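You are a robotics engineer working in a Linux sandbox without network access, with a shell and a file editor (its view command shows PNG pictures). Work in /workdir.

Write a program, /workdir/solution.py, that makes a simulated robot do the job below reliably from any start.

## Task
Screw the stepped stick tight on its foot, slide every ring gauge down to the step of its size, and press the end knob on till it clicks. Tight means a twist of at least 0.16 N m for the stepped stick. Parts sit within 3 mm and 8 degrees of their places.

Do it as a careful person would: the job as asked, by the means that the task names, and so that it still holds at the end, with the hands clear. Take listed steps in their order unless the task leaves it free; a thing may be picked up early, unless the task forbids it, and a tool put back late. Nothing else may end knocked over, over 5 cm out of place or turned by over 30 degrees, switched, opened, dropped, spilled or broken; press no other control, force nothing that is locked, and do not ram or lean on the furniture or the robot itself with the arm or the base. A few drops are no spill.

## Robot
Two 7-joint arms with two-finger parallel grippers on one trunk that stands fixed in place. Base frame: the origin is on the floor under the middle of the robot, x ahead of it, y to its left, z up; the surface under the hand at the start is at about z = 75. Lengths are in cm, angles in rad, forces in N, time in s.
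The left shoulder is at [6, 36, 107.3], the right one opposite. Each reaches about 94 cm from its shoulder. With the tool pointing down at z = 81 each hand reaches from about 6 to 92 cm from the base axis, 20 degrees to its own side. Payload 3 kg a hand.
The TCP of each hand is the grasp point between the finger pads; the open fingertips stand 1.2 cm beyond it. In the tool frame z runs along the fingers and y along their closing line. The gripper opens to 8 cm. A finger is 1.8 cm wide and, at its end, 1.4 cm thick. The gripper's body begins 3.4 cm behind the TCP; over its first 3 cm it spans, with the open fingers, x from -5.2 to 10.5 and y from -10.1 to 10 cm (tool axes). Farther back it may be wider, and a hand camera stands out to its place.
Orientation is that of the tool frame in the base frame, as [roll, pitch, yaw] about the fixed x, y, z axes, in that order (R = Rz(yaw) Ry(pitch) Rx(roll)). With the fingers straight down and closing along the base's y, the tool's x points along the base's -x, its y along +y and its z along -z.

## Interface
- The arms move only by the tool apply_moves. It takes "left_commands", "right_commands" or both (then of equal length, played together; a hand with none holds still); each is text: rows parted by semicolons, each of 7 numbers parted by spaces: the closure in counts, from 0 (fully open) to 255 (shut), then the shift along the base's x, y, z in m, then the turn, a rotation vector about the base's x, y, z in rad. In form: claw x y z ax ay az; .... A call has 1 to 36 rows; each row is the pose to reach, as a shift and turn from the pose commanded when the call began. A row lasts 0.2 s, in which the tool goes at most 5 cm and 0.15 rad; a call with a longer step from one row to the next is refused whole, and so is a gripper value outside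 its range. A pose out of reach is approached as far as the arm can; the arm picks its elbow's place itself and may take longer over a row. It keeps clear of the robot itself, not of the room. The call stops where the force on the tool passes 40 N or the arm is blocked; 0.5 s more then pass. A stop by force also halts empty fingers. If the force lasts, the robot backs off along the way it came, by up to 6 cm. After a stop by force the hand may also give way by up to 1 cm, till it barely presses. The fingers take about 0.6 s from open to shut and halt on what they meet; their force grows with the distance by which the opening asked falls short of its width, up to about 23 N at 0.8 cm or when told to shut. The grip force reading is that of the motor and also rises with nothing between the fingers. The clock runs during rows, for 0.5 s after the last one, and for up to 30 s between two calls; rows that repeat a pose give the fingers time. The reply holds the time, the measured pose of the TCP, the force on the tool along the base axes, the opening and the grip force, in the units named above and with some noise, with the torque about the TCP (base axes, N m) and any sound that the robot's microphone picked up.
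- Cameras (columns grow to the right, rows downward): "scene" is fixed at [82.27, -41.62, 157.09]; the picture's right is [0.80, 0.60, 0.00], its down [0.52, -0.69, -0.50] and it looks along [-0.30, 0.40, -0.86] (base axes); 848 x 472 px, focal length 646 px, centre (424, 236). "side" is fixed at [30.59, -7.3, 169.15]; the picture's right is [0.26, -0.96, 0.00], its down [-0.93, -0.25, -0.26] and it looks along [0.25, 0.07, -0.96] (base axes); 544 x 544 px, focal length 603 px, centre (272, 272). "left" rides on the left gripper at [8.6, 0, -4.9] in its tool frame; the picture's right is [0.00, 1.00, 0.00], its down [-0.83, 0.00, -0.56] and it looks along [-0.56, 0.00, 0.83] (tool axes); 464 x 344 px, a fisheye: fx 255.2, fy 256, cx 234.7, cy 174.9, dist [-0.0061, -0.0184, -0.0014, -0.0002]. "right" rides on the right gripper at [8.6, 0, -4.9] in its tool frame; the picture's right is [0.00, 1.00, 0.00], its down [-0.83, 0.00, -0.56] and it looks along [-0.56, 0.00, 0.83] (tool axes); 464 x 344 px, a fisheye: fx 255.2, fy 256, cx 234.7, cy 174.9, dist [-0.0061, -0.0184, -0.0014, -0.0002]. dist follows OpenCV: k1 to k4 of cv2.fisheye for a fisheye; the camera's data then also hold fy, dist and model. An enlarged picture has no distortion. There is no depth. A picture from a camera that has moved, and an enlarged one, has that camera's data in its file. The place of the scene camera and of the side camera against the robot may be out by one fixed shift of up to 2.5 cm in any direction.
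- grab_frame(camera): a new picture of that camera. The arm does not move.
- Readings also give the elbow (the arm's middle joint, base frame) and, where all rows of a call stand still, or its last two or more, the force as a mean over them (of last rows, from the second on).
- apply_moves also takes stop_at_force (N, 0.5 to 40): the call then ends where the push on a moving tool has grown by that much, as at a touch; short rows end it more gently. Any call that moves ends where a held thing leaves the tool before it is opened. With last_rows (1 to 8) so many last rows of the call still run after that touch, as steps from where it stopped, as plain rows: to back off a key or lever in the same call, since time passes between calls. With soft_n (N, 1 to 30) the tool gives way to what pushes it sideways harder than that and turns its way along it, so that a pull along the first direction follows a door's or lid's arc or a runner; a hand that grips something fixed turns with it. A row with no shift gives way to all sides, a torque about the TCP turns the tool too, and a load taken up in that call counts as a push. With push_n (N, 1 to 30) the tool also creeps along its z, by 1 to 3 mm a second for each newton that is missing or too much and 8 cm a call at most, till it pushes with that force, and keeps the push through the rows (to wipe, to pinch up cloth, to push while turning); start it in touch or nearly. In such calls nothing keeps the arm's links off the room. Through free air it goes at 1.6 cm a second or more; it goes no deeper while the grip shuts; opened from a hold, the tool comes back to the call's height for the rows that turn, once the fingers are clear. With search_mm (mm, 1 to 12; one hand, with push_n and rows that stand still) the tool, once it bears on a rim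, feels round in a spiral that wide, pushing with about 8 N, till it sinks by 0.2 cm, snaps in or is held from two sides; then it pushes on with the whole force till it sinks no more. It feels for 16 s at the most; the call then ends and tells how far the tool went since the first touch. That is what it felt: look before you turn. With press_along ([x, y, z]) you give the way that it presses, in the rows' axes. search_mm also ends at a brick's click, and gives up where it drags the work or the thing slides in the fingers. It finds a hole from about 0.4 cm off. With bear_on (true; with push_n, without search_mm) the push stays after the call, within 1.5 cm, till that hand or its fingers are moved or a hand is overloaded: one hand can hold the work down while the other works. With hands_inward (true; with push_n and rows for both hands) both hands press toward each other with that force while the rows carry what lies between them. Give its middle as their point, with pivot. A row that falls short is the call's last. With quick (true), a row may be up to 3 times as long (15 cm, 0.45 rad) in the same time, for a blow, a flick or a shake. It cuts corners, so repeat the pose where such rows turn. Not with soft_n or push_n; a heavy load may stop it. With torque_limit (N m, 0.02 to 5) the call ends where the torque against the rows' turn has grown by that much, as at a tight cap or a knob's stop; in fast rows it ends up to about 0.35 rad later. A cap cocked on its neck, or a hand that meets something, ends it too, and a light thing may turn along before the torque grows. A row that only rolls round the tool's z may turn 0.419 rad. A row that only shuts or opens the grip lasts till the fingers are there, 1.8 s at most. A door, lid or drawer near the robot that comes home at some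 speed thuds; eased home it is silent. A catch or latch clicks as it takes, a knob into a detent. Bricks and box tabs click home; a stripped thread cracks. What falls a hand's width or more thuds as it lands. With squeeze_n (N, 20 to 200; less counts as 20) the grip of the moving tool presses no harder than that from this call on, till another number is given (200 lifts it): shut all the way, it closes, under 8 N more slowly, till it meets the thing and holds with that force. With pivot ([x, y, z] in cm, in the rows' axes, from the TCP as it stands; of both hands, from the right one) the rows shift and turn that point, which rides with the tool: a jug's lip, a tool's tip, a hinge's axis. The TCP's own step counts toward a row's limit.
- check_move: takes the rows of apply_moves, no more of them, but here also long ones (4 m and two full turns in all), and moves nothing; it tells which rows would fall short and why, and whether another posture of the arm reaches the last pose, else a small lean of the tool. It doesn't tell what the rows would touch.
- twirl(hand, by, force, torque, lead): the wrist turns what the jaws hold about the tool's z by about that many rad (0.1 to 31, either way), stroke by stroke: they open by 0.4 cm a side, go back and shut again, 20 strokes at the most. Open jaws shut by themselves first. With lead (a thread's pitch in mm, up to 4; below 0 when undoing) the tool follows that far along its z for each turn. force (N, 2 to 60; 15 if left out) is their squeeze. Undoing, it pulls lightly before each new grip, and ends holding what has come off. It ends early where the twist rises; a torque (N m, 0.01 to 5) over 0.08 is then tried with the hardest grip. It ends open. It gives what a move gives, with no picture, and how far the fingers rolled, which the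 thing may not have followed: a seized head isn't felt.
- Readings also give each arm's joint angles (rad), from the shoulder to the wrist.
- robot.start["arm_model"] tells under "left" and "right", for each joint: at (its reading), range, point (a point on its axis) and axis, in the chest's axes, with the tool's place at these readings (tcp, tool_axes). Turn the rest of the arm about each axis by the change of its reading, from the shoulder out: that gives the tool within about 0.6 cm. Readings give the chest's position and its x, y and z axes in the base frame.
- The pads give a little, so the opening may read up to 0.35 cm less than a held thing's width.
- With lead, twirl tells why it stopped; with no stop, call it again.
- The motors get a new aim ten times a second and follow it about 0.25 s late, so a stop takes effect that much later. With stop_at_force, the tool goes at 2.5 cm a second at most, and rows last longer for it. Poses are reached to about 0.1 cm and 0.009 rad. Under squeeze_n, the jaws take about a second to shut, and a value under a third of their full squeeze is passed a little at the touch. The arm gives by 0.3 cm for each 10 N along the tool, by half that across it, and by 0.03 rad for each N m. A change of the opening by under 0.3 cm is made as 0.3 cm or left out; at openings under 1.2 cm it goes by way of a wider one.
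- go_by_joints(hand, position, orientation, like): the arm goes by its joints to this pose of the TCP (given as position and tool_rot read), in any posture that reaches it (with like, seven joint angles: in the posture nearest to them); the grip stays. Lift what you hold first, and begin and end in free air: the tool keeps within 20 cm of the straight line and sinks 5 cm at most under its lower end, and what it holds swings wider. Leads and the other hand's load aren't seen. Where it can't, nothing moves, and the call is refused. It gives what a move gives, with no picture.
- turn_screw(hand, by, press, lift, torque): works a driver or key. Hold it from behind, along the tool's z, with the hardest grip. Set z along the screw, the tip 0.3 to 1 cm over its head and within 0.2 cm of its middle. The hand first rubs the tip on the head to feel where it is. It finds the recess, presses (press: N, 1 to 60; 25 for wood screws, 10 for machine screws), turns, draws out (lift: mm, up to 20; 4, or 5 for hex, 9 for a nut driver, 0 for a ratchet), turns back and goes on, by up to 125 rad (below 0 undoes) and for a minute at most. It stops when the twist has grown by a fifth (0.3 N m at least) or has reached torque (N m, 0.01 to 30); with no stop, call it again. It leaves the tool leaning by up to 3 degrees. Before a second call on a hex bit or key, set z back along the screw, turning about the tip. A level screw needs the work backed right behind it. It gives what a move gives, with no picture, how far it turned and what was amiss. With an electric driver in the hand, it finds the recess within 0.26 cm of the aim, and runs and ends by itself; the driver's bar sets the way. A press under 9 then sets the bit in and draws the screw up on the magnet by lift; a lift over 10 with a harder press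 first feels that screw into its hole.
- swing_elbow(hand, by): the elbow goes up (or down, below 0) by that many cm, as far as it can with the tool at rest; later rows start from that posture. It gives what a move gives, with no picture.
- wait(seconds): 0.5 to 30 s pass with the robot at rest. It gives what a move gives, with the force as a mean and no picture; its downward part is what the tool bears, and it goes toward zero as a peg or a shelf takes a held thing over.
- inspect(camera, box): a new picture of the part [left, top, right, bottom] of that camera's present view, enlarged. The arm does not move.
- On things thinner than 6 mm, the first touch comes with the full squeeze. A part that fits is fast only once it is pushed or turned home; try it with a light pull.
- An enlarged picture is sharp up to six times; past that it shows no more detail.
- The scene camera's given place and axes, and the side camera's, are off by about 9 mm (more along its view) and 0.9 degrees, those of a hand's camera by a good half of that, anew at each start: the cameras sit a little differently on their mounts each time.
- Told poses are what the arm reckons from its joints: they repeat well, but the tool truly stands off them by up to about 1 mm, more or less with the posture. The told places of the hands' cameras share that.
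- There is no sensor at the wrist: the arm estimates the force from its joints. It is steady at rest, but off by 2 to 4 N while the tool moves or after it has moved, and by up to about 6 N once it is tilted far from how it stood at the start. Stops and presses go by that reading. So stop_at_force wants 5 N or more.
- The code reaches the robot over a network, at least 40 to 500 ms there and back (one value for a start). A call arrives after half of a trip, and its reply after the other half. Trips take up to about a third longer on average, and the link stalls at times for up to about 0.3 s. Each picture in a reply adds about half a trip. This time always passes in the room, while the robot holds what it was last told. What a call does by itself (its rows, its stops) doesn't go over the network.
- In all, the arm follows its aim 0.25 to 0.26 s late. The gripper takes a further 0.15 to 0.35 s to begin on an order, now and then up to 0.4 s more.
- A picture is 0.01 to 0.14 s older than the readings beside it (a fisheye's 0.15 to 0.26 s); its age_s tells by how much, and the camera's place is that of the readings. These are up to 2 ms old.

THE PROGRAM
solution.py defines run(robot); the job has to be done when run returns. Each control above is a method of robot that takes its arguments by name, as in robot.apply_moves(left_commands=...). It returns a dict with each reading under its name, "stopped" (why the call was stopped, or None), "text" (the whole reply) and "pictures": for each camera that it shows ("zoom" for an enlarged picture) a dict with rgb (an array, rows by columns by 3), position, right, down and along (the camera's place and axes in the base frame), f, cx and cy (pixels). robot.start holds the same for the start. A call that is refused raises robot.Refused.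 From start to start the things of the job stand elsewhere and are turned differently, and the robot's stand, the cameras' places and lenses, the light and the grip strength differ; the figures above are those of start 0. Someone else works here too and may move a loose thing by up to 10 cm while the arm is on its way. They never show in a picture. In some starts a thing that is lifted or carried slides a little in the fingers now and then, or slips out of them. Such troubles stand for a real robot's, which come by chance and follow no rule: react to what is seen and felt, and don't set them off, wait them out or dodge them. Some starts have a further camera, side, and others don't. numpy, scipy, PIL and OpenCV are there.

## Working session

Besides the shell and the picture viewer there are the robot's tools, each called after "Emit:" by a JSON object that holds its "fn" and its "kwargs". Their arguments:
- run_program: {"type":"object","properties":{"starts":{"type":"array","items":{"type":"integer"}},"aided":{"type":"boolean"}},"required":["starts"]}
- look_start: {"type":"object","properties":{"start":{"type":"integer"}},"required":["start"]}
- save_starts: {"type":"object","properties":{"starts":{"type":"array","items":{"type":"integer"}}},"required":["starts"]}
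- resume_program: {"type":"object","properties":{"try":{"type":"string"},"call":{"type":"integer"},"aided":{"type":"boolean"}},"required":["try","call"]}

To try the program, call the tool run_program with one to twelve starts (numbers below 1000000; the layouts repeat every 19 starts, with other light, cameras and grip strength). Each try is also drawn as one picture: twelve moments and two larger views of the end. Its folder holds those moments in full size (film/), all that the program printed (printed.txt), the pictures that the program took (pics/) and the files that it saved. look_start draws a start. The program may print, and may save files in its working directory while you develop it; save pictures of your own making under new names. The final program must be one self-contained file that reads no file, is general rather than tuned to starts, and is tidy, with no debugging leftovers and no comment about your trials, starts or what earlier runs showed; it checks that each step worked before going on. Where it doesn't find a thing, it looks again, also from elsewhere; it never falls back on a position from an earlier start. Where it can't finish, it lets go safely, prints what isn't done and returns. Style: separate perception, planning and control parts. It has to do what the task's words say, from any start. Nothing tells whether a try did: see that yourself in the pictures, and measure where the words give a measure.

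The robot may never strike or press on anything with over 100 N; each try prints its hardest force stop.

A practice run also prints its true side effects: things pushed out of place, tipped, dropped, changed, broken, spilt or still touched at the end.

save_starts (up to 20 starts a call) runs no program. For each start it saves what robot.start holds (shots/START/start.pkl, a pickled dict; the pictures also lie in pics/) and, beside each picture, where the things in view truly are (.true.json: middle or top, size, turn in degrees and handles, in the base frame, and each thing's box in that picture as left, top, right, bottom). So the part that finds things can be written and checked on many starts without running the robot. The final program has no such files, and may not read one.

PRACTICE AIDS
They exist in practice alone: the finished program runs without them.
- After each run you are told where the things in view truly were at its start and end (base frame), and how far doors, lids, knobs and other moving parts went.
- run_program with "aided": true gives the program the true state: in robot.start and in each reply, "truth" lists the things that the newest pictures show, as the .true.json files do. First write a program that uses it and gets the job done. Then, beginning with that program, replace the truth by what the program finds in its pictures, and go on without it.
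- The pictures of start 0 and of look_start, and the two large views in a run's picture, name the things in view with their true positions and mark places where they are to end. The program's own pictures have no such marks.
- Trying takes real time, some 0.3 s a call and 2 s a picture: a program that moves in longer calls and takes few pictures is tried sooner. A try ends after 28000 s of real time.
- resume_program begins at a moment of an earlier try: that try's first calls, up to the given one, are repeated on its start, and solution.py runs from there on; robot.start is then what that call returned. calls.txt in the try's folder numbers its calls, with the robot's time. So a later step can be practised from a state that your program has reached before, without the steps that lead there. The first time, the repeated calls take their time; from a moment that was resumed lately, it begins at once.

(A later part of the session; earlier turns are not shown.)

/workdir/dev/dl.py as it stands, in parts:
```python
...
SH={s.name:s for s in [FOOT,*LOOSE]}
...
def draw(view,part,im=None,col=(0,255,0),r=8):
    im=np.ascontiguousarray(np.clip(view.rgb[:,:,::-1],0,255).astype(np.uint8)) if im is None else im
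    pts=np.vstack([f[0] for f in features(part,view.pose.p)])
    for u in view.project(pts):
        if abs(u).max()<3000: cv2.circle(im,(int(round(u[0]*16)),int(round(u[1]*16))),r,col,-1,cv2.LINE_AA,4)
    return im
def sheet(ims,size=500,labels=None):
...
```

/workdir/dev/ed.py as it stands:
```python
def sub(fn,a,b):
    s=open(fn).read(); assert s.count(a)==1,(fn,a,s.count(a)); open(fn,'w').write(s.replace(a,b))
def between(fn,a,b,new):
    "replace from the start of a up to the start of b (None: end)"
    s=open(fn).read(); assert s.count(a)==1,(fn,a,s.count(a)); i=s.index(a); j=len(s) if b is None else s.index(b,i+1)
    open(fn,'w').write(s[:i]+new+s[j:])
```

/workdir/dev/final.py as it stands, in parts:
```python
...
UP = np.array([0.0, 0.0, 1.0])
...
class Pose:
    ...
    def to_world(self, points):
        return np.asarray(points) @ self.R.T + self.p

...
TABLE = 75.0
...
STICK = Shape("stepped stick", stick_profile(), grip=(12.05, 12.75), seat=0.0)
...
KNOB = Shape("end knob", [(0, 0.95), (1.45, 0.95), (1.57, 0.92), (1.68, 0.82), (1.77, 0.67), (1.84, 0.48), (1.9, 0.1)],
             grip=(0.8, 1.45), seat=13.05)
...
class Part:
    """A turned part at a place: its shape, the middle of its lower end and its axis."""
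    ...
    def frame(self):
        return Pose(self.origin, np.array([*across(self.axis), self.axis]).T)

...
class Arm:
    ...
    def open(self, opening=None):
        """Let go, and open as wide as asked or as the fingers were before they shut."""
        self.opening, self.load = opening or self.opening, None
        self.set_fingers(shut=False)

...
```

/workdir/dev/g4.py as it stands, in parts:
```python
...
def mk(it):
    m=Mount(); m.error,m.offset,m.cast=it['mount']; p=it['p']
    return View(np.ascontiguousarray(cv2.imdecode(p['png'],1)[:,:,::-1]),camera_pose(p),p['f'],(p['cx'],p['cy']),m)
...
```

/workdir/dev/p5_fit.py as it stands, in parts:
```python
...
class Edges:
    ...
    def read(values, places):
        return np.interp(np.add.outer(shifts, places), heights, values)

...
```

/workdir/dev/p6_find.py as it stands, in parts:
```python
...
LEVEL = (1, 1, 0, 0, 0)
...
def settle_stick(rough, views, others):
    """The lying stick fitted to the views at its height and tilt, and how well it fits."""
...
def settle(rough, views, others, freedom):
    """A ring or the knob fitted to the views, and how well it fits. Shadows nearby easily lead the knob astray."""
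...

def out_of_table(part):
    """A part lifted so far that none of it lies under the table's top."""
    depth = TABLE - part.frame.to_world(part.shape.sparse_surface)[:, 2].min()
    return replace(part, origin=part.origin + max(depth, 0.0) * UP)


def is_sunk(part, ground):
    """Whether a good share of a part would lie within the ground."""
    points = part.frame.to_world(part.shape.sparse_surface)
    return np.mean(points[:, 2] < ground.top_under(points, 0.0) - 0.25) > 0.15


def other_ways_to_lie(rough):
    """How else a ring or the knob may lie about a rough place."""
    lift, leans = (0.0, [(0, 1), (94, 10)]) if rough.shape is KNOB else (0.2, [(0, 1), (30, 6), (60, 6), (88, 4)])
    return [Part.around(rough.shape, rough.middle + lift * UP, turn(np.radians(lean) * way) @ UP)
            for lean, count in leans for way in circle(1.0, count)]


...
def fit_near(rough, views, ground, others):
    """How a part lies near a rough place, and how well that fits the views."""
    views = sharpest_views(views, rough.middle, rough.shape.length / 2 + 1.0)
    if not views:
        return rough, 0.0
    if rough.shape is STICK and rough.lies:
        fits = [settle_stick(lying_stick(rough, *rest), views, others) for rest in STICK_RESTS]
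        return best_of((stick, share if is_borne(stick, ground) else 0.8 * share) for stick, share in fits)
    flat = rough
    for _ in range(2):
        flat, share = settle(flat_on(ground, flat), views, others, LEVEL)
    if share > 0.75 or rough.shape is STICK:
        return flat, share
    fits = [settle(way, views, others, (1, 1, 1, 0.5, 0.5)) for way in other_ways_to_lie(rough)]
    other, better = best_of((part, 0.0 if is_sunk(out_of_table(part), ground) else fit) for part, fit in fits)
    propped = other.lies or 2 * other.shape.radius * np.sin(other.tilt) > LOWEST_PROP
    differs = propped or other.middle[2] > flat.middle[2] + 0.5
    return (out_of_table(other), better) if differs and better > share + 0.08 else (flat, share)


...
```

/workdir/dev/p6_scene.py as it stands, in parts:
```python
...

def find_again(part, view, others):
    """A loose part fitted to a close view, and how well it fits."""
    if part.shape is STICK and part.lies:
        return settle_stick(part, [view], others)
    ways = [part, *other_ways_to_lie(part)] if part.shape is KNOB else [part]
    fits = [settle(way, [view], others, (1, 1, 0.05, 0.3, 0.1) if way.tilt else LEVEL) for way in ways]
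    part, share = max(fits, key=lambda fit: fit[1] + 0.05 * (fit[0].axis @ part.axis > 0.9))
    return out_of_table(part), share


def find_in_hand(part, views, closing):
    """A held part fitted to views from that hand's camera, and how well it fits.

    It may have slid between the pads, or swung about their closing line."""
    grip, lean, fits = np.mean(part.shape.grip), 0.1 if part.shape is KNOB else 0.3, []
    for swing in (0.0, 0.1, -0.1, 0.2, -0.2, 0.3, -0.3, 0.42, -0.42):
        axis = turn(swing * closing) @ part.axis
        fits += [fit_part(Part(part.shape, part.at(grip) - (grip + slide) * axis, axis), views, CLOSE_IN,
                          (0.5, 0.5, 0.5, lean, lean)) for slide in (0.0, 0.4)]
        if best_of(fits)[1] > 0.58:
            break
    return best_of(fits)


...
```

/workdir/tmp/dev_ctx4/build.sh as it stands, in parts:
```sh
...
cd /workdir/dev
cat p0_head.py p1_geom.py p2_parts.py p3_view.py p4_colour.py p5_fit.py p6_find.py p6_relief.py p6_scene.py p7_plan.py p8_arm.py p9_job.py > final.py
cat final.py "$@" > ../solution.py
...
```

```bash
cd /workdir/dev; cat p9_job.py
```

```text
# ======================================================================================================
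# The job
# ======================================================================================================

STATIONS = [(58, 19, 115), (52, 8, 113), (64, 27, 116)]
NUDGES = [(0, 0, 0), (0, 0, 0), (0.14, 0, 0), (-0.14, 0, 0), (0, 0.14, 0), (0, -0.14, 0)]
SEATED = 0.25
KNOB_PRESS = 22
MOST_SETBACKS_IN_A_ROW, MOST_STEPS = 8, 90


class Job:
    """The state of the work, and its steps. A step may end early, when it has only made room for itself."""

    def __init__(self, robot):
        self.arms = [Arm(robot, "left"), Arm(robot, "right")]
        self.scene, self.shunned, self.cleared = None, [], set()
        self.calibrated = self.up_to_date = self.tight = self.clicked = False
        self.setbacks = 0

    # ---- Moving about --------------------------------------------------------------------------------

    def surroundings(self, arm):
        """The relief that an arm must keep clear of, and the points of its hand and its load."""
        relief = self.scene.relief() if self.scene else unseen_relief(max(53.5, abs(arm.pose.p[1]) + 13))
        return relief, hand_cloud(round(arm.width, 1), arm.load)

    def reach(self, arm, goal, beyond=()):
        """Take an arm to a pose over all that is in the way, if it can go there and on along a further path."""
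        relief, cloud = self.surroundings(arm)
        for path in routes(arm.pose, goal, relief, cloud):
            legs = plan_legs(arm, relief, cloud, path, beyond)
            if not legs:
                continue
            if goal is not arm.parking:
                for other in self.arms:
                    if other is not arm:
                        self.park(other)
            if arm.can_follow([*path, *beyond]):
                for posture, leg in legs:
                    if posture is not None:
                        arm.take_posture(posture)
                    arm.follow(leg)
                return True
        return False

    def go(self, arm, goals, then_down=0.0):
        """Take an arm to the first of these poses that it can reach and go down from."""
        if not any(self.reach(arm, goal, poses_between(goal, goal.shifted(-then_down * UP))) for goal in goals):
            raise Setback(f"the {arm.hand} arm finds no way")

    def park(self, arm):
        if not arm.parked:
            self.go(arm, [arm.parking])
            self.raise_elbow(arm)
            arm.parked = True

    def raise_elbow(self, arm):
        arm.take_posture(next(swivels(arm.kinematics, *self.surroundings(arm), arm.joints), arm.joints))

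    def straighten(self, arm):
        """An elbow wanders as the arm works. Bring it back up, with the hand well over everything."""
        if not arm.parked and elbow_astray(arm) > 9.0:
            self.reach(arm, arm.pose.shifted(max(TABLE + 30 - arm.pose.p[2], 0) * UP))
            for _ in range(2):
                self.raise_elbow(arm)

    def working_first(self):
        return sorted(self.arms, key=lambda arm: arm.parked)

    def in_turn(self, choices):
        """The choices, with another one first after each setback."""
        return choices[self.setbacks:] + choices[:self.setbacks]

    # ---- Looking -------------------------------------------------------------------------------------

    def photograph(self, arm):
        """Pictures from a station above the table: those that cover it, and close-ups of all that may be a part."""
        x, y, z = STATIONS[max(self.setbacks - 1, 0) % len(STATIONS)]
        below = np.array([x, arm.side * y, TABLE])
        self.go(arm, [Pose(below + (z - TABLE) * UP, tool_axes(0.0, np.radians(24)))])
        arm.set_fingers(shut=True)
        wide = arm.picture_of(below, 50)
        arm.mount.cast = colour_cast(wide)
        covering = [wide, *(arm.picture_of(below + (ahead, left, 0), 15) for ahead in (-10, 19) for left in (-14, 14))]
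        overview = Overview(covering)
        foot = self.scene.foot if self.calibrated else guess_foot([overview])
        sought = LOOSE[len(self.scene.stand):] if self.calibrated else LOOSE
        roughs = [rough for shape in sought for rough in guess(overview, shape, foot)] if foot else []
        close_ups = [arm.picture_of(rough.middle, rough.shape.length / 2 + 2.5) for rough in roughs]
        arm.open()
        return covering, close_ups

    def calibrate(self):
        """Find the errors of both hands' cameras and the foot's exact place, from views of the foot."""
        places = {}
        for arm in self.working_first():
            views = []
            for pose in calibration_views(self.scene, arm):
                if self.reach(arm, pose):
                    arm.rest()
                    views.append(arm.picture_of(self.scene.foot.at(1.0), 7.0))
            foot, share = fit_part(self.scene.foot, views, (1.5, 1.0, *CLOSE_IN[:5], 0.08), LEVEL, mount=arm.mount)
            if len(views) < 3 or share < 0.4:
                raise Setback(f"the {arm.hand} camera does not show the foot well")
            self.scene.foot, places[arm] = foot, foot.origin
        self.scene.foot = Part(FOOT, np.mean(list(places.values()), axis=0), UP)
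        for arm, place in places.items():
            arm.mount.offset = self.scene.foot.origin - place
        self.calibrated = True

    def survey(self):
        """Look over the whole table and find everything anew."""
        if self.calibrated:
            self.recheck_stand()
        stations = [self.photograph(arm) for arm in self.working_first()]
        if not self.calibrated:
            self.scene = rough_scene(stations)
            if not self.scene:
                raise Setback("the foot is not to be seen")
            self.calibrate()
        self.scene = read_scene(stations, self.scene.foot, self.scene.stand)
        self.up_to_date = True

    def view_stand(self):
        """A picture of the stand from the side."""
        arm = self.working_first()[0]
        self.go(arm, self.in_turn(side_views(self.scene, arm)))
        arm.open(max(arm.opening, 4.0))
        return arm.picture_of(self.scene.foot.at(9.0), 7.5)

    def look_on_stick(self, shape):
        """See whether a ring or the knob is on the stick, and how high."""
        scene = self.scene
        part, share = find_on_stick(self.view_stand(), shape, scene.stand[0])
        scene.stand = [other for other in scene.stand if other.shape is not shape]
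        if share > 0.25:
            scene.stand.append(replace(scene.place_of(shape), origin=scene.foot.at(part.origin[2] - TABLE)))
        return share > 0.25

    def recheck_stand(self):
        """After a setback the stick may have fallen off the stud, or a part may have dropped onto the stick."""
        scene = self.scene
        if self.tight:
            self.look_on_stick(next((ring for ring in RINGS if scene.over_seat(ring) > SEATED), KNOB))
            return
        scene.stand = [scene.place_of(STICK)]
        if stick_on_foot(self.view_stand(), scene) is None:
            scene.stand = []

    def look_again(self, arm, part):
        """A close look at a loose part, which may have been moved."""
        view = arm.picture_of(part.middle, part.shape.length / 2 + 1.6)
        seen, share = find_again(part, view, self.scene.parts(part.shape))
        if share < least_share(part.shape):
            raise Setback(f"the {part.shape.name} is not where it was")
        self.scene.loose[part.shape] = seen
        return seen

    def look_in_hand(self, arm):
        """See how a part sits in the hand. Gives the pictures, which also show what is right under it."""
        arm.rest()
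        held = arm.load.carried_by(arm.pose)
        views = ([arm.picture_of(held.at(8.0), 4.5), arm.picture_of(held.origin, 5.5)] if held.shape is STICK
                 else [arm.picture_of(held.at(-0.6), 3.2)])
        held, share = find_in_hand(held, views, arm.pose.R[:, 1])
        if share < (0.42 if held.shape is STICK else 0.25):
            raise Setback(f"the {held.shape.name} is not in the hand as it should be")
        arm.load = as_held(held, arm.pose)
        return views

    # ---- Taking and setting down ---------------------------------------------------------------------

    def loose(self, shape):
        if shape not in self.scene.loose:
            raise Setback(f"the {shape.name} is not to be seen")
        return self.scene.loose[shape]

    def grasps(self, part, **wishes):
        return plan_grasps(self.scene, self.arms, part, shunned=self.shunned, **wishes)[:16]

    def take(self, grasps):
        """Take a part by the first grasp in reach. Gives that grasp, or None if a close look calls for a new plan."""
        self.straighten(grasps[0].arm)
        for grasp in grasps:
            above = grasp.pose.shifted((3.5 + 0.6 * grasp.part.shape.length) * UP)
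            if self.reach(grasp.arm, above, poses_between(above, grasp.pose)):
                break
        else:
            self.shunned += grasps[:1]
            raise Setback("no grasp is in reach")
        arm = grasp.arm
        arm.open(grasp.opening)
        part = self.look_again(arm, grasp.part)
        shift = (part.frame.to_world(grasp.part.frame.to_local(grasp.pose.p)) - grasp.pose.p
                 if part.shape is STICK and part.lies else part.middle - grasp.part.middle) * (1, 1, 0)
        if np.linalg.norm(shift) > 0.35 or angle_between(part.axis, grasp.part.axis) > 0.25:
            return None
        grasp = replace(grasp, part=part, pose=grasp.pose.shifted(shift))
        self.shunned.append(grasp)
        arm.go_straight(grasp.pose.shifted(2.0 * UP), step=1.5)
        if not arm.ease_to(grasp.pose):
            raise Setback(f"the hand met something on its way to the {part.shape.name}")
        arm.grip(*grasp.widths)
        self.shunned.pop()
        arm.load = as_held(self.scene.loose.pop(part.shape), arm.pose)
        return replace(grasp, pose=arm.pose)

    def set_down(self, arm):
        """Lay what an arm holds on a free spot."""
        poses = plan_setting_down(self.scene, arm, arm.load, arm.opening)
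        self.go(arm, [pose.shifted(2.0 * UP) for pose in poses], then_down=2.0)
        arm.rise(-2.0, step=0.3, touch=6)
        part = at_rest(arm.load.carried_by(arm.pose))
        arm.open()
        arm.rise(3.5 + 0.6 * part.shape.length, step=1.5)
        self.look_again(arm, part)

    def put_aside(self, part):
        """Move a part to a free spot; if it is hemmed in, the nearest neighbour that isn't."""
        def distance(other):
            points = other.frame.to_world(other.shape.sparse_surface)
            return 0.0 if other is part else np.linalg.norm(points - part.middle, axis=1).min()

        for other in sorted(self.scene.loose.values(), key=distance):
            if distance(other) > 10:
                break
            grasps = self.grasps(other, grip=STICK_BALANCE if other.shape is STICK and other.lies else None)
            if not grasps and other.lies and other.shape is not STICK:
                grasps = self.grasps(other, askew=True)
            if grasps:
                grasp = self.take(grasps)
                if grasp:
                    grasp.arm.rise(2.0, step=0.7)
                    self.set_down(grasp.arm)
                return
        raise Setback(f"the hand has no room to take the {part.shape.name}")

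    def aim(self, arm, gap, nudge):
        """Bring what an arm holds in line with the stand, a gap over it, by what its camera shows of both."""
        scene, shape = self.scene, arm.load.shape
        top = scene.stand[0] if scene.stand else scene.foot
        target = scene.place_of(shape).at(entry_height(scene, shape) + gap)
        for _ in range(4):
            views = self.look_in_hand(arm)
            held = arm.load.carried_by(arm.pose)
            seen = target + axis_as_seen(top, views, [held, *scene.stand[1:]]) + nudge
            axes = turn_onto(held.axis, UP) @ arm.pose.R
            arm.go_straight(Pose(seen - axes @ arm.load.origin, axes), step=0.5)
            if np.linalg.norm((seen - held.origin)[:2]) < 0.25 and held.tilt < (0.02 if shape is STICK else 0.1):
                return

    def insert(self, arm, least, most):
        """Lower what an arm holds onto the stand, till it comes to rest between two heights over its place."""
        scene, shape = self.scene, arm.load.shape
        entry = entry_height(scene, shape)
        self.go(arm, plan_hovering(scene, arm, arm.load, arm.opening, 1.8), then_down=entry + 1.8)
        for nudge in NUDGES if shape is STICK else NUDGES[:3]:
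            self.aim(arm, 1.2, nudge)
            over, lowest = plan_lowering(scene, arm.pose, arm.load, arm.opening)
            if shape.bore:
                arm.rise(max(lowest, 0.08) - over, step=0.4, touch=8)
            elif shape is KNOB:
                arm.rise(entry + 0.4 - over, step=0.4, touch=6)
                arm.feel_down(KNOB_PRESS)
            else:
                arm.rise(-over, step=0.15, touch=6)
            over = plan_lowering(scene, arm.pose, arm.load, arm.opening)[0]
            if least < over < most or (shape is KNOB and arm.heard_click):
                return
            arm.rise(entry + 1.2 - over, step=1.0)
        raise Setback(f"the {shape.name} does not go on")

    # ---- The steps -----------------------------------------------------------------------------------

    def in_the_way(self):
        """A part that must leave the foot's side while the hand can still get there, or None."""
        scene = self.scene
        built = replace(scene, stand=[scene.place_of(STICK)], loose={})
        near = sorted((part for part in scene.loose.values() if part.shape is not STICK and scene.off_foot(part) < 14),
                      key=scene.off_foot)
        for part in near:
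            if part.shape in self.cleared:
                continue
            grasps = plan_grasps(built, self.arms, part, best_tilt(part.shape))[:8]
            if scene.off_foot(part) < 7.0 or not any(g.cost < 3.2 and can_be_seated(built, g) for g in grasps):
                return part
            self.cleared.add(part.shape)
        return near[0] if near and not plan_tightening(scene, self.arms) else None

    def mount_stick(self):
        """Stand the stick on the foot's stud."""
        scene, stick, obstacle = self.scene, self.loose(STICK), self.in_the_way()
        grasps = [] if obstacle else [grasp for grasp in self.grasps(stick) if can_be_erected(scene, grasp)]
        if not grasps:
            return self.put_aside(obstacle or stick)
        grasp = self.take(grasps)
        if not grasp:
            return
        arm = grasp.arm
        if stick.lies:
            self.erect(grasp)
        arm.rise(2.0, step=0.7)
        self.insert(arm, 0.25, 0.8)
        arm.open()
        scene.stand.append(scene.place_of(STICK))

    def erect(self, grasp):
        """Raise the top of the lying stick, so that it swings upright between the pads; if it doesn't, lay it back."""
        arm, path, grip = grasp.arm, erecting_path(grasp), np.mean(STICK.grip)
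        hinge = arm.load.at(grip)
        arm.follow(path)
        arm.load = Part(STICK, arm.pose.to_world(hinge) - grip * UP, UP).seen_from(arm.pose)
        try:
            self.look_in_hand(arm)
        except Setback:
            arm.follow([*path[::-1], grasp.pose], touch=15)
            arm.open()
            raise

    def screw_stick(self):
        """Spin the stick down its thread by the top step, then tighten it by the collar."""
        for attempt in range(3):
            rise = stick_on_foot(self.view_stand(), self.scene)
            if rise is None:
                raise Setback("the stick does not stand on the foot")
            if rise < 0.17:
                return self.tighten_collar()
            if attempt < 2:
                self.spin_down(rise)
        raise Setback("the stick does not go down its thread")

    def spin_down(self, rise):
        arm, grip = self.working_first()[0], self.scene.place_of(STICK).at(rise + np.mean(STICK.grip) + 0.3)
        self.go(arm, [Pose(grip + 3.5 * UP, tool_axes(heading * arm.side, 0.0)) for heading in (1.5, 0.5, 2.5)], 4.0)
        arm.open(3.0)
        arm.rise(-3.5, step=0.5, touch=6)
        for _ in range(2):
            arm.twirl(np.pi * (10 * rise / THREAD_PITCH_MM + 1.3))
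        arm.open()

    def tighten_collar(self):
        """Turn the collar with the hardest grip till the fingers slip on it, which takes well over the twist asked."""
        for arm, stroke in self.in_turn(plan_tightening(self.scene, self.arms)):
            above = stroke[0].shifted((STICK.length + 1.0) * UP)
            if self.reach(arm, above, [*poses_between(above, stroke[0]), *stroke]):
                break
        else:
            raise Setback("the collar is out of reach")
        stick = self.scene.stand[0]
        arm.open(COLLAR_OPENING)
        if not arm.ease_to(stroke[0]):
            raise Setback("the hand met something on its way to the collar")
        views = []
        for strokes_made in range(10):
            arm.go_straight(stroke[0])
            arm.rest()
            views.append(arm.picture_of(stick.at(4.0), 3.0))
            if strokes_made >= 2 and not has_turned(*views[-2:], stick):
                self.tight = True
                return
            arm.grip(2 * STICK.radius - 0.4, 2 * STICK.radius + 0.3)
            arm.follow(stroke[1:])
            arm.open()
            arm.follow(pose.shifted(0.6 * UP) for pose in stroke[::-1])
        raise Setback("the stick goes on turning")

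    def fetch(self, shape):
        """Take a ring or the knob so that it can go to its place. Gives the arm, or None if room was made instead."""
        part = self.loose(shape)
        grasps = [grasp for grasp in self.grasps(part, tilt=best_tilt(shape)) if can_be_seated(self.scene, grasp)]
        grasp = self.take(grasps) if grasps else self.put_aside(part)
        if grasp:
            grasp.arm.rise(2.0, step=0.7)
            return grasp.arm
        return None

    def slide_on_ring(self, ring):
        if self.scene.over_seat(ring) < np.inf:
            return self.lead_down(ring)
        arm = self.fetch(ring)
        if arm:
            self.insert(arm, -0.8, entry_height(self.scene, ring) - 0.7)
            arm.open()
            if not self.look_on_stick(ring):
                raise Setback(f"the {ring.name} is not on the stick")

    def lead_down(self, ring):
        """Take hold of a ring that hangs cocked above its step, from side after side till it goes down."""
        scene, arm, held, opening = self.scene, self.working_first()[0], threading_hold(ring), 2 * ring.radius + 1.2
        for turned in (0.0, -arm.side, arm.side):
            self.go(arm, plan_hovering(scene, arm, held, opening, 1.8, turned), entry_height(scene, ring) + 1.8)
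            arm.open(opening)
            over, lowest = plan_lowering(scene, arm.pose, held, opening)
            hold = max(scene.over_seat(ring), lowest + 0.15)
            arm.rise(hold - over, step=0.5, touch=8)
            arm.set_fingers(shut=True)
            arm.rise(max(lowest, 0.08) - hold, step=0.2, touch=12)
            arm.open()
            if self.look_on_stick(ring) and scene.over_seat(ring) <= SEATED:
                return
            if scene.over_seat(ring) == np.inf:
                break
        raise Setback(f"the {ring.name} does not go down to its step")

    def put_on_knob(self):
        arm = self.fetch(KNOB)
        if not arm:
            return
        arm.heard_click = False
        try:
            self.insert(arm, -0.8, 0.45)
            arm.open()
        finally:
            self.clicked = arm.heard_click
        if not self.look_on_stick(KNOB):
            raise Setback("the knob is not on the stick")

    def press_knob(self):
        """Press on the knob's top with the shut fingers."""
        arm, top = self.working_first()[0], self.scene.place_of(KNOB).at(KNOB.length + 1.2)
        self.go(arm, [Pose(top + 2.0 * UP, tool_axes(heading * arm.side, 0.0)) for heading in (1.5, 0.0, 3.0)], 2.0)
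        arm.heard_click = False
        arm.set_fingers(shut=True)
        arm.rise(-3.2, step=0.12, touch=28)
        arm.rise(4.0, step=1.0)
        self.look_on_stick(KNOB)
        self.clicked = arm.heard_click or self.scene.over_seat(KNOB) < 0.1
        if not self.clicked:
            raise Setback("the knob does not click")

    # ---- The course of the work ----------------------------------------------------------------------

    def remaining(self):
        """What isn't done yet, in its order: the words for each step, and the step."""
        over = {shape: self.scene.over_seat(shape) if self.scene else np.inf for shape in LOOSE}
        steps = [(over[STICK] == np.inf, "standing the stepped stick on its foot", self.mount_stick),
                 (not self.tight, "screwing the stepped stick tight", self.screw_stick),
                 *((over[ring] > SEATED, f"sliding down the {ring.name}", functools.partial(self.slide_on_ring, ring))
                   for ring in RINGS),
                 (over[KNOB] == np.inf, "putting on the end knob", self.put_on_knob),
                 (not self.clicked, "pressing the end knob till it clicks", self.press_knob)]
        return [(words, step) for left, words, step in steps if left]

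    def let_go(self, arm):
        """Free the hand without dropping anything, and lift it clear."""
        arm.rest()
        if arm.load and arm.width > 0.5:
            with contextlib.suppress(Setback):
                self.set_down(arm)
        if arm.load and arm.width > 0.5:
            arm.rise(TABLE - arm.pose.p[2], step=0.5, touch=6)
        arm.open()
        arm.rise(max(TABLE + 22 - arm.pose.p[2], 0.0), step=2.0)

    def recover(self):
        self.up_to_date = False
        for arm in self.arms:
            if not arm.parked:
                with contextlib.suppress(Setback):
                    self.let_go(arm)

    def work(self):
        fewest_left = len(self.remaining())
        for _ in range(MOST_STEPS):
            if not self.remaining() or self.setbacks >= MOST_SETBACKS_IN_A_ROW:
                return
            try:
                step = self.remaining()[0][1] if self.up_to_date else self.survey
                step()
            except Setback as setback:
                print(f"Setback: {setback}.")
                self.setbacks += 1
                self.recover()
            if len(self.remaining()) < fewest_left:
                fewest_left, self.setbacks = len(self.remaining()), 0

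    def finish(self):
        """Bring both hands clear and say how the work stands."""
        if self.remaining():
            self.recover()
        for arm in self.arms:
            with contextlib.suppress(Setback):
                self.park(arm)
        left = ", ".join(words for words, _ in self.remaining())
        print(f"Not done: {left}." if left else "Done: the stick is tight, and the rings and the knob are on.")


def run(robot):
    job = Job(robot)
    try:
        job.work()
    finally:
        job.finish()
```

```bash
cd /workdir/dev; cat dl.py; cat t_sv.py; time python3 g4.py 4
```

```text
import os; os.environ['OMP_NUM_THREADS']=os.environ['OPENBLAS_NUM_THREADS']='1'
import pickle,glob,sys,time
exec(''.join(open('/workdir/dev/'+f).read() for f in sorted(glob.glob('p[0-8]_*.py',root_dir='/workdir/dev'))))
np.set_printoptions(precision=2,suppress=True,linewidth=220); cv2.setNumThreads(1)
SH={s.name:s for s in [FOOT,*LOOSE]}
def load(run): return pickle.load(open(f'/workdir/runs/{run}/log.pkl','rb'))
def mounts(ev):
    M={}
    for h,(e,o,c) in ev[4].items(): M[h]=Mount(); M[h].error,M[h].offset,M[h].cast=e,o,c
    return M
def view(D,i,M):
    p=D['log'][i]; return View(np.ascontiguousarray(cv2.imdecode(p['png'],1)[:,:,::-1]),camera_pose(p),p['f'],(p['cx'],p['cy']),M[p['cam']])
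def parts(ev): return [Part(SH[n],o,a) for n,o,a in ev[3]]
def truth(D,i): return {t['name']:t for t in D['log'][i]['truth'] or []}
def draw(view,part,im=None,col=(0,255,0),r=8):
    im=np.ascontiguousarray(np.clip(view.rgb[:,:,::-1],0,255).astype(np.uint8)) if im is None else im
    pts=np.vstack([f[0] for f in features(part,view.pose.p)])
    for u in view.project(pts):
        if abs(u).max()<3000: cv2.circle(im,(int(round(u[0]*16)),int(round(u[1]*16))),r,col,-1,cv2.LINE_AA,4)
    return im
def sheet(ims,size=500,labels=None):
    out=[]
    for k,im in enumerate(ims):
        s=size/max(im.shape[:2]); im=cv2.resize(im,None,fx=s,fy=s,interpolation=cv2.INTER_AREA if s<1 else cv2.INTER_LINEAR)
        c=np.zeros((size,size,3),np.uint8); c[:im.shape[0],:im.shape[1]]=im
        if labels: cv2.putText(c,str(labels[k]),(4,14),0,0.5,(0,255,255),1)
        out.append(c)
    n=max(1,1500//size)
    while len(out)%n and len(out)>n: out.append(np.zeros_like(out[0]))
    cv2.imwrite('/workdir/tmp/sheet.png',np.vstack([np.hstack(out[k:k+n]) for k in range(0,len(out),n)]))
# re-run all surveys of logged runs
exec(open('dl.py').read())
from multiprocessing import Pool
import resource
def surveys(run):
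    D=load(run); last=0
    for ev in D['ev']:
        if ev[0]!='read_scene': continue
        M=mounts(ev); V={}; T={}
        for i in range(last,ev[1]):
            if D['log'][i]['tag']=='photograph': V.setdefault(D['log'][i]['cam'],[]).append(view(D,i,M)); T.update(truth(D,i))
        last=ev[1]
        yield ev[1],[(vs[:5],vs[5:]) for vs in V.values()],T,D
def foot_of(run):
    import re
    m=re.search(r'foot \[(.*?)\]',open(f'/workdir/runs/{run}/trace.txt').read()); return Part(FOOT,np.array(m.group(1).split(),float),UP)
def one(run):
    out=[]; foot=foot_of(run); g=globals(); loc=g['locate']; S={}
    def spy(roughs,*a):
        r=loc(roughs,*a)
        if r[0]: S[r[0].shape]=r[1]
        return r
    g['locate']=spy
    for k,(i,st,T,D) in enumerate(surveys(run)):
        if k>=MAX: break
        t=time.time(); on=[]
        for s in LOOSE:
            if s.name in T and np.linalg.norm(np.array(T[s.name]['centre'][:2])-foot.origin[:2])<0.5: on.append(Part(s,foot.at(BOSS_TOP+s.seat),UP))
        sc=read_scene(st,foot,on); line=f'{run} p{i} '
        for s in LOOSE[len(on):]:
            if s not in sc.loose: line+=f'|{s.name[:4]} MISSING {S.get(s,0):.2f}'; continue
            p=sc.loose[s]; tr=T.get(s.name)
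            if not tr: continue
            d=p.middle-tr['centre']; tl=np.degrees(p.tilt); tt=tr['tilt']
            if s.bore: tl=min(tl,180-tl); tt=min(tt,180-tt)
            bad=np.abs(d).max()>0.25 or abs(tl-tt)>(5 if s.bore else 3)
            if bad or s is STICK or S[s]<0.5: line+=f'|{s.name[:4]} {S[s]:.2f} {np.linalg.norm(d[:2]):.2f} {d[2]:+.2f} {tl:.0f}/{tt}'+'!!'*int(bad)
        out.append(line+' %.0fs %dMB'%(time.time()-t,resource.getrusage(0).ru_maxrss/1024))
    g['locate']=loc
    return '\n'.join(out)
if __name__=='__main__':
    MAX=int(sys.argv[1])
    for o in Pool(2,maxtasksperchild=1).imap(one,sys.argv[2:]): print(o,flush=True)
gone [0.0, 0.0, 0.0, 0.0, 0.0, 0.0, 0.0, 0.0, 0.0, 0.0, 0.0, 0.0]
0 8 74 share [0.46 0.77 0.88] err [0.08 0.14 0.32] time [0.05 0.08]
     027_start20 74 0 7 0.73 [0.08 0.   0.31]
8 65 32 share [0.42 0.67 0.85] err [0.12 0.28 0.39] time [0.05 0.06]
     032_start47 48 11 0 0.42 [-0.23  0.08 -0.15]
     038_start55 140 36 36 0.66 [-0.14 -0.27  0.25]
     038_start55 141 36 37 0.66 [-0.15 -0.26  0.24]
     041_start380009 49 11 20 0.66 [-0.04  0.04 -0.07]
65 91 16 share [0.09 0.17 0.68] err [0.18 0.41 1.07] time [0.05 0.06]
     024_start25 126 90 89 0.63 [-0.05 -0.23  0.28]
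     039_start60 236 90 79 0.30 [ 0.13 -0.01  0.04]
     039_start60 267 90 0 0.09 [-0.73 -0.23 -0.75]
     040_start63 223 90 90 0.73 [ 0.03 -0.31  0.29]
     040_start63 224 90 89 0.79 [ 0.03 -0.27  0.28]
     042_start950012 131 90 42 0.17 [ 0.13  0.06 -0.1 ]
     042_start950012 161 90 78 0.53 [-0.    0.03  0.05]
     042_start950012 191 90 46 0.17 [ 0.07 -0.07 -0.05]
     042_start950012 221 90 52 0.18 [ 0.19 -0.05 -0.02]
     042_start950012 251 90 54 0.22 [-0.06 -0.   -0.  ]
real	0m4.280s
user	0m7.025s
sys	0m0.657s
```

```bash
cd /workdir/dev; cp p6_find.py /workdir/tmp/p6_find_old.py; cp p6_scene.py /workdir/tmp/p6_scene_old.py; grep -n "out_of_table" p?_*.py; python3 - <<'E'
from ed import *
sub('p6_find.py','''def out_of_table(part):
    """A part lifted so far that none of it lies under the table's top."""
    depth = TABLE - part.frame.to_world(part.shape.sparse_surface)[:, 2].min()
    return replace(part, origin=part.origin + max(depth, 0.0) * UP)
''','''def underside(part):
    return part.frame.to_world(part.shape.sparse_surface)[:, 2].min()


def resting_at(height, part):
    return replace(part, origin=part.origin + (height - underside(part)) * UP)


def grounded(part):
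    """A part put right on the table, if it is too low to lie on anything else."""
    return resting_at(TABLE, part) if underside(part) < TABLE + 0.45 else part
''')
sub('p6_find.py','[(0, 1), (30, 6), (60, 6), (88, 4)]','[(0, 1), (30, 6), (60, 6), (88, 7)]')
sub('p6_find.py','is_sunk(out_of_table(part), ground)','is_sunk(grounded(part), ground)')
sub('p6_find.py','return (out_of_table(other), better)','return (grounded(other), better)')
between('p6_scene.py','def find_again(','def find_in_hand(','''def find_again(part, view, others):
    """A loose part fitted to a close view, and how well it fits. It may lie otherwise than was thought."""
    def fitted(way):
        return settle(way, [view], others, (1, 1, 0.05, 0.3, 0.1) if way.tilt else LEVEL)

    if part.shape is STICK:
        return settle_stick(part, [view], others) if part.lies else fitted(part)
    fits = [fitted(part)]
    if part.shape is KNOB or fits[0][1] < 0.7:
        fits += [fitted(resting_at(underside(part), way)) for way in other_ways_to_lie(part)]
    seen, share = max(fits, key=lambda fit: fit[1] + 0.05 * (fit[0].axis @ part.axis > 0.9))
    return grounded(seen), share


''')
E
sed -n '/^def find_again/,/^def find_in_hand/p' p6_scene.py; time python3 g4.py 2
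```

```text
p6_find.py:243:def out_of_table(part):
p6_find.py:280:    other, better = best_of((part, 0.0 if is_sunk(out_of_table(part), ground) else fit) for part, fit in fits)
p6_find.py:283:    return (out_of_table(other), better) if differs and better > share + 0.08 else (flat, share)
p6_scene.py:74:    return out_of_table(part), share
def find_again(part, view, others):
    """A loose part fitted to a close view, and how well it fits. It may lie otherwise than was thought."""
    def fitted(way):
        return settle(way, [view], others, (1, 1, 0.05, 0.3, 0.1) if way.tilt else LEVEL)

    if part.shape is STICK:
        return settle_stick(part, [view], others) if part.lies else fitted(part)
    fits = [fitted(part)]
    if part.shape is KNOB or fits[0][1] < 0.7:
        fits += [fitted(resting_at(underside(part), way)) for way in other_ways_to_lie(part)]
    seen, share = max(fits, key=lambda fit: fit[1] + 0.05 * (fit[0].axis @ part.axis > 0.9))
    return grounded(seen), share


def find_in_hand(part, views, closing):
gone [0.0, 0.0, 0.0, 0.0, 0.0, 0.0, 0.0, 0.0, 0.0, 0.0, 0.0, 0.0]
0 8 154 share [0.46 0.77 0.88] err [0.08 0.12 0.22] time [0.05 0.77]
     027_start20 74 0 7 0.73 [0.08 0.   0.17]
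8 65 32 share [0.57 0.78 0.85] err [0.08 0.24 0.33] time [0.05 0.7 ]
     032_start47 48 11 28 0.57 [ 0.17 -0.08  0.27]
     038_start55 140 36 31 0.78 [-0.12 -0.26 -0.11]
     041_start380009 49 11 20 0.66 [-0.04  0.04 -0.07]
65 91 16 share [0.49 0.76 0.87] err [0.11 0.3  0.71] time [0.32 0.67]
     039_start60 267 90 89 0.49 [-0.58  0.42 -0.03]
     040_start63 223 90 90 0.73 [ 0.03 -0.31  0.07]
real	0m13.809s
user	0m21.287s
sys	0m0.596s
```

```bash
cd /workdir/dev; cat > g5.py <<'E'
exec(open('g4.py').read().split("if __name__")[0])
ims=[];lab=[]
for a in sys.argv[1:]:
    r,i=a.split(':')
    it=[x for x in items if x['run']==r and x['i']==int(i)][0]
    v=mk(it); n,o,ax=it['part']; part=Part(SH[n],o,ax)
    p,s=find_again(part,v,[])
    print(a,'expected',part.middle,part.axis,'seen',p.middle,p.axis,s,'truth',it['t'])
    ims+= [draw(v,part,col=(0,0,255)),draw(v,p)]; lab+=[a,'fit']
sheet(ims,375,lab)
E
python3 g5.py 039_start60:267 032_start47:48 041_start380009:49 040_start63:223
```

```text
039_start60:267 expected [ 68.01 -24.    75.45] [0. 0. 1.] seen [ 68.12 -23.98  76.17] [0.49 0.87 0.02] 0.49333333333333335 truth {'name': 'purple ring gauge', 'centre': [68.7, -24.4, 76.2], 'size': [2.4, 2.4, 0.9], 'yaw': 151.0, 'tilt': 90, 'foot_top_z': [74.7, 77.7]}
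032_start47:48 expected [69.76  6.13 76.25] [0. 0. 1.] seen [69.87  6.02 76.67] [ 0.42 -0.19  0.89] 0.5658914728682171 truth {'name': 'red ring gauge', 'centre': [69.7, 6.1, 76.4], 'size': [2.0, 2.0, 0.9], 'yaw': 162.0, 'tilt': 11, 'foot_top_z': [75.7, 77.1]}
041_start380009:49 expected [69.75  6.18 76.33] [ 0.35 -0.16  0.92] seen [69.66  6.14 76.33] [ 0.3  -0.17  0.94] 0.6641221374045801 truth {'name': 'red ring gauge', 'centre': [69.7, 6.1, 76.4], 'size': [2.0, 2.0, 0.9], 'yaw': 162.0, 'tilt': 11, 'foot_top_z': [75.7, 77.1]}
040_start63:223 expected [69.59 -5.36 76.21] [ 0.05 -1.   -0.02] seen [69.63 -5.71 75.97] [ 0.04 -1.    0.01] 0.7251908396946565 truth {'name': 'red ring gauge', 'centre': [69.6, -5.4, 75.9], 'size': [2.0, 2.0, 0.9], 'yaw': 2.0, 'tilt': 90, 'foot_top_z': [74.6, 77.3]}
```

View /workdir/tmp/sheet.png

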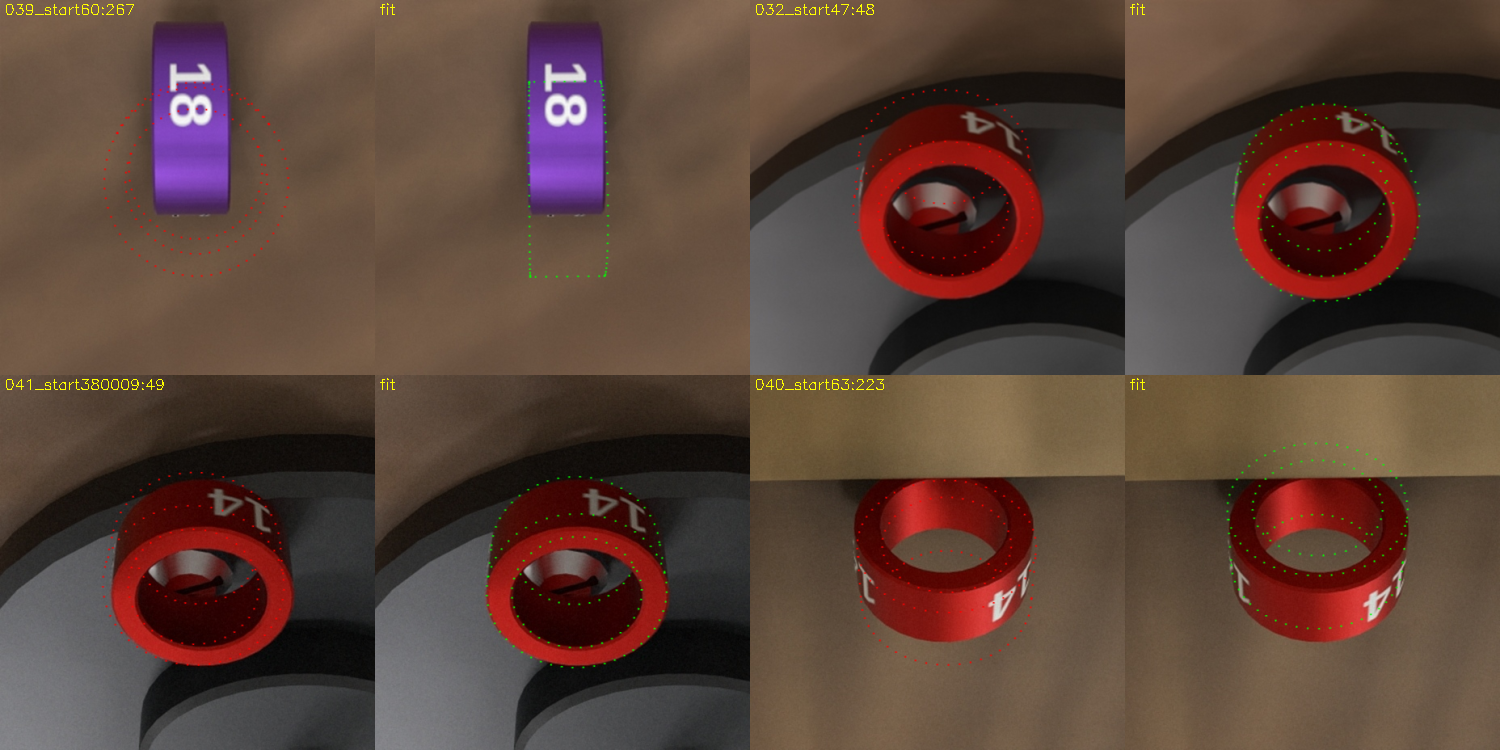

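```bash
cd /workdir/dev; python3 - <<'E'
from ed import *
sub('p6_scene.py','return settle(way, [view], others, (1, 1, 0.05, 0.3, 0.1) if way.tilt else LEVEL)','return settle(grounded(way), [view], others, (1, 1, 0.05, 0.3, 0.1) if way.tilt else LEVEL)')
E
python3 g4.py 2; ls /workdir/runs | tail -22; time python3 t_sv.py 9 042_start950012 041_start380009
```

```text
gone [0.0, 0.0, 0.0, 0.0, 0.0, 0.0, 0.0, 0.0, 0.0, 0.0, 0.0, 0.0]
0 8 154 share [0.46 0.77 0.88] err [0.08 0.12 0.22] time [0.05 0.7 ]
     027_start20 74 0 7 0.73 [0.08 0.   0.17]
8 65 32 share [0.57 0.73 0.86] err [0.09 0.13 0.33] time [0.05 0.57]
     032_start47 48 11 28 0.57 [ 0.17 -0.08  0.27]
     041_start380009 49 11 20 0.66 [-0.04  0.04 -0.07]
65 91 16 share [0.49 0.83 0.88] err [0.08 0.12 0.71] time [0.05 0.63]
     039_start60 267 90 89 0.49 [-0.58  0.42 -0.03]
036_start45
037_start45
038_start51
038_start52
038_start54
038_start55
039_start57
039_start59
039_start60
039_start64
040_start58
040_start61
040_start62
040_start63
041_start190008
041_start380009
041_start570010
041_start760011
042_start190013
042_start380014
042_start570015
042_start950012
042_start950012 p49 |step 0.57 0.14 +0.00 96/96|gree 0.48 0.00 +0.05 0/0|yell 0.64 0.15 +0.42 23/0!!|red  0.50 0.33 -0.03 89/43!!|teal 0.62 0.21 +0.66 7/0!!|end  0.44 0.29 +0.05 0/0!! 32s 606MB
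042_start950012 p101 |red  0.48 0.29 -0.03 89/43!!|teal 0.63 0.23 +0.18 9/0!!|end  0.45 0.24 +0.05 0/0 28s 606MB
042_start950012 p131 |red  0.48 0.08 -0.00 45/43|end  0.48 0.20 +0.05 0/0 27s 606MB
042_start950012 p161 |gree 0.54 0.07 +0.02 83/90!!|red  0.57 0.30 -0.02 88/43!!|end  0.37 0.34 +0.05 0/0!! 31s 606MB
042_start950012 p191 |red  0.51 0.35 -0.03 90/43!!|teal 0.61 0.22 +0.67 11/0!!|end  0.43 0.29 +0.05 0/0!! 28s 606MB
042_start950012 p221 |red  0.53 0.07 -0.06 37/43!! 26s 606MB
042_start950012 p251 |gree 0.71 0.26 +0.65 89/90!!|red  0.56 0.15 +0.05 75/43!!|end  0.38 0.23 +0.05 0/0 30s 606MB
042_start950012 p282 |gree 0.62 0.06 +0.01 84/90!!|red  0.48 0.28 -0.02 88/43!!|teal 0.62 0.22 +0.71 7/0!!|end  0.37 0.20 +0.05 0/0 28s 606MB
041_start380009 p49 |step 0.45 0.18 -0.03 101/101|gree 0.50 0.07 +0.05 0/0|red  0.43 0.11 -0.15 0/11!!|teal 0.61 0.34 +0.05 0/0!!|end  0.49 0.09 +0.05 0/0 35s 629MB
041_start380009 p99 |teal 0.57 0.31 +0.05 0/0!! 28s 629MB
real	3m50.628s
user	4m48.487s
sys	0m1.761s
```

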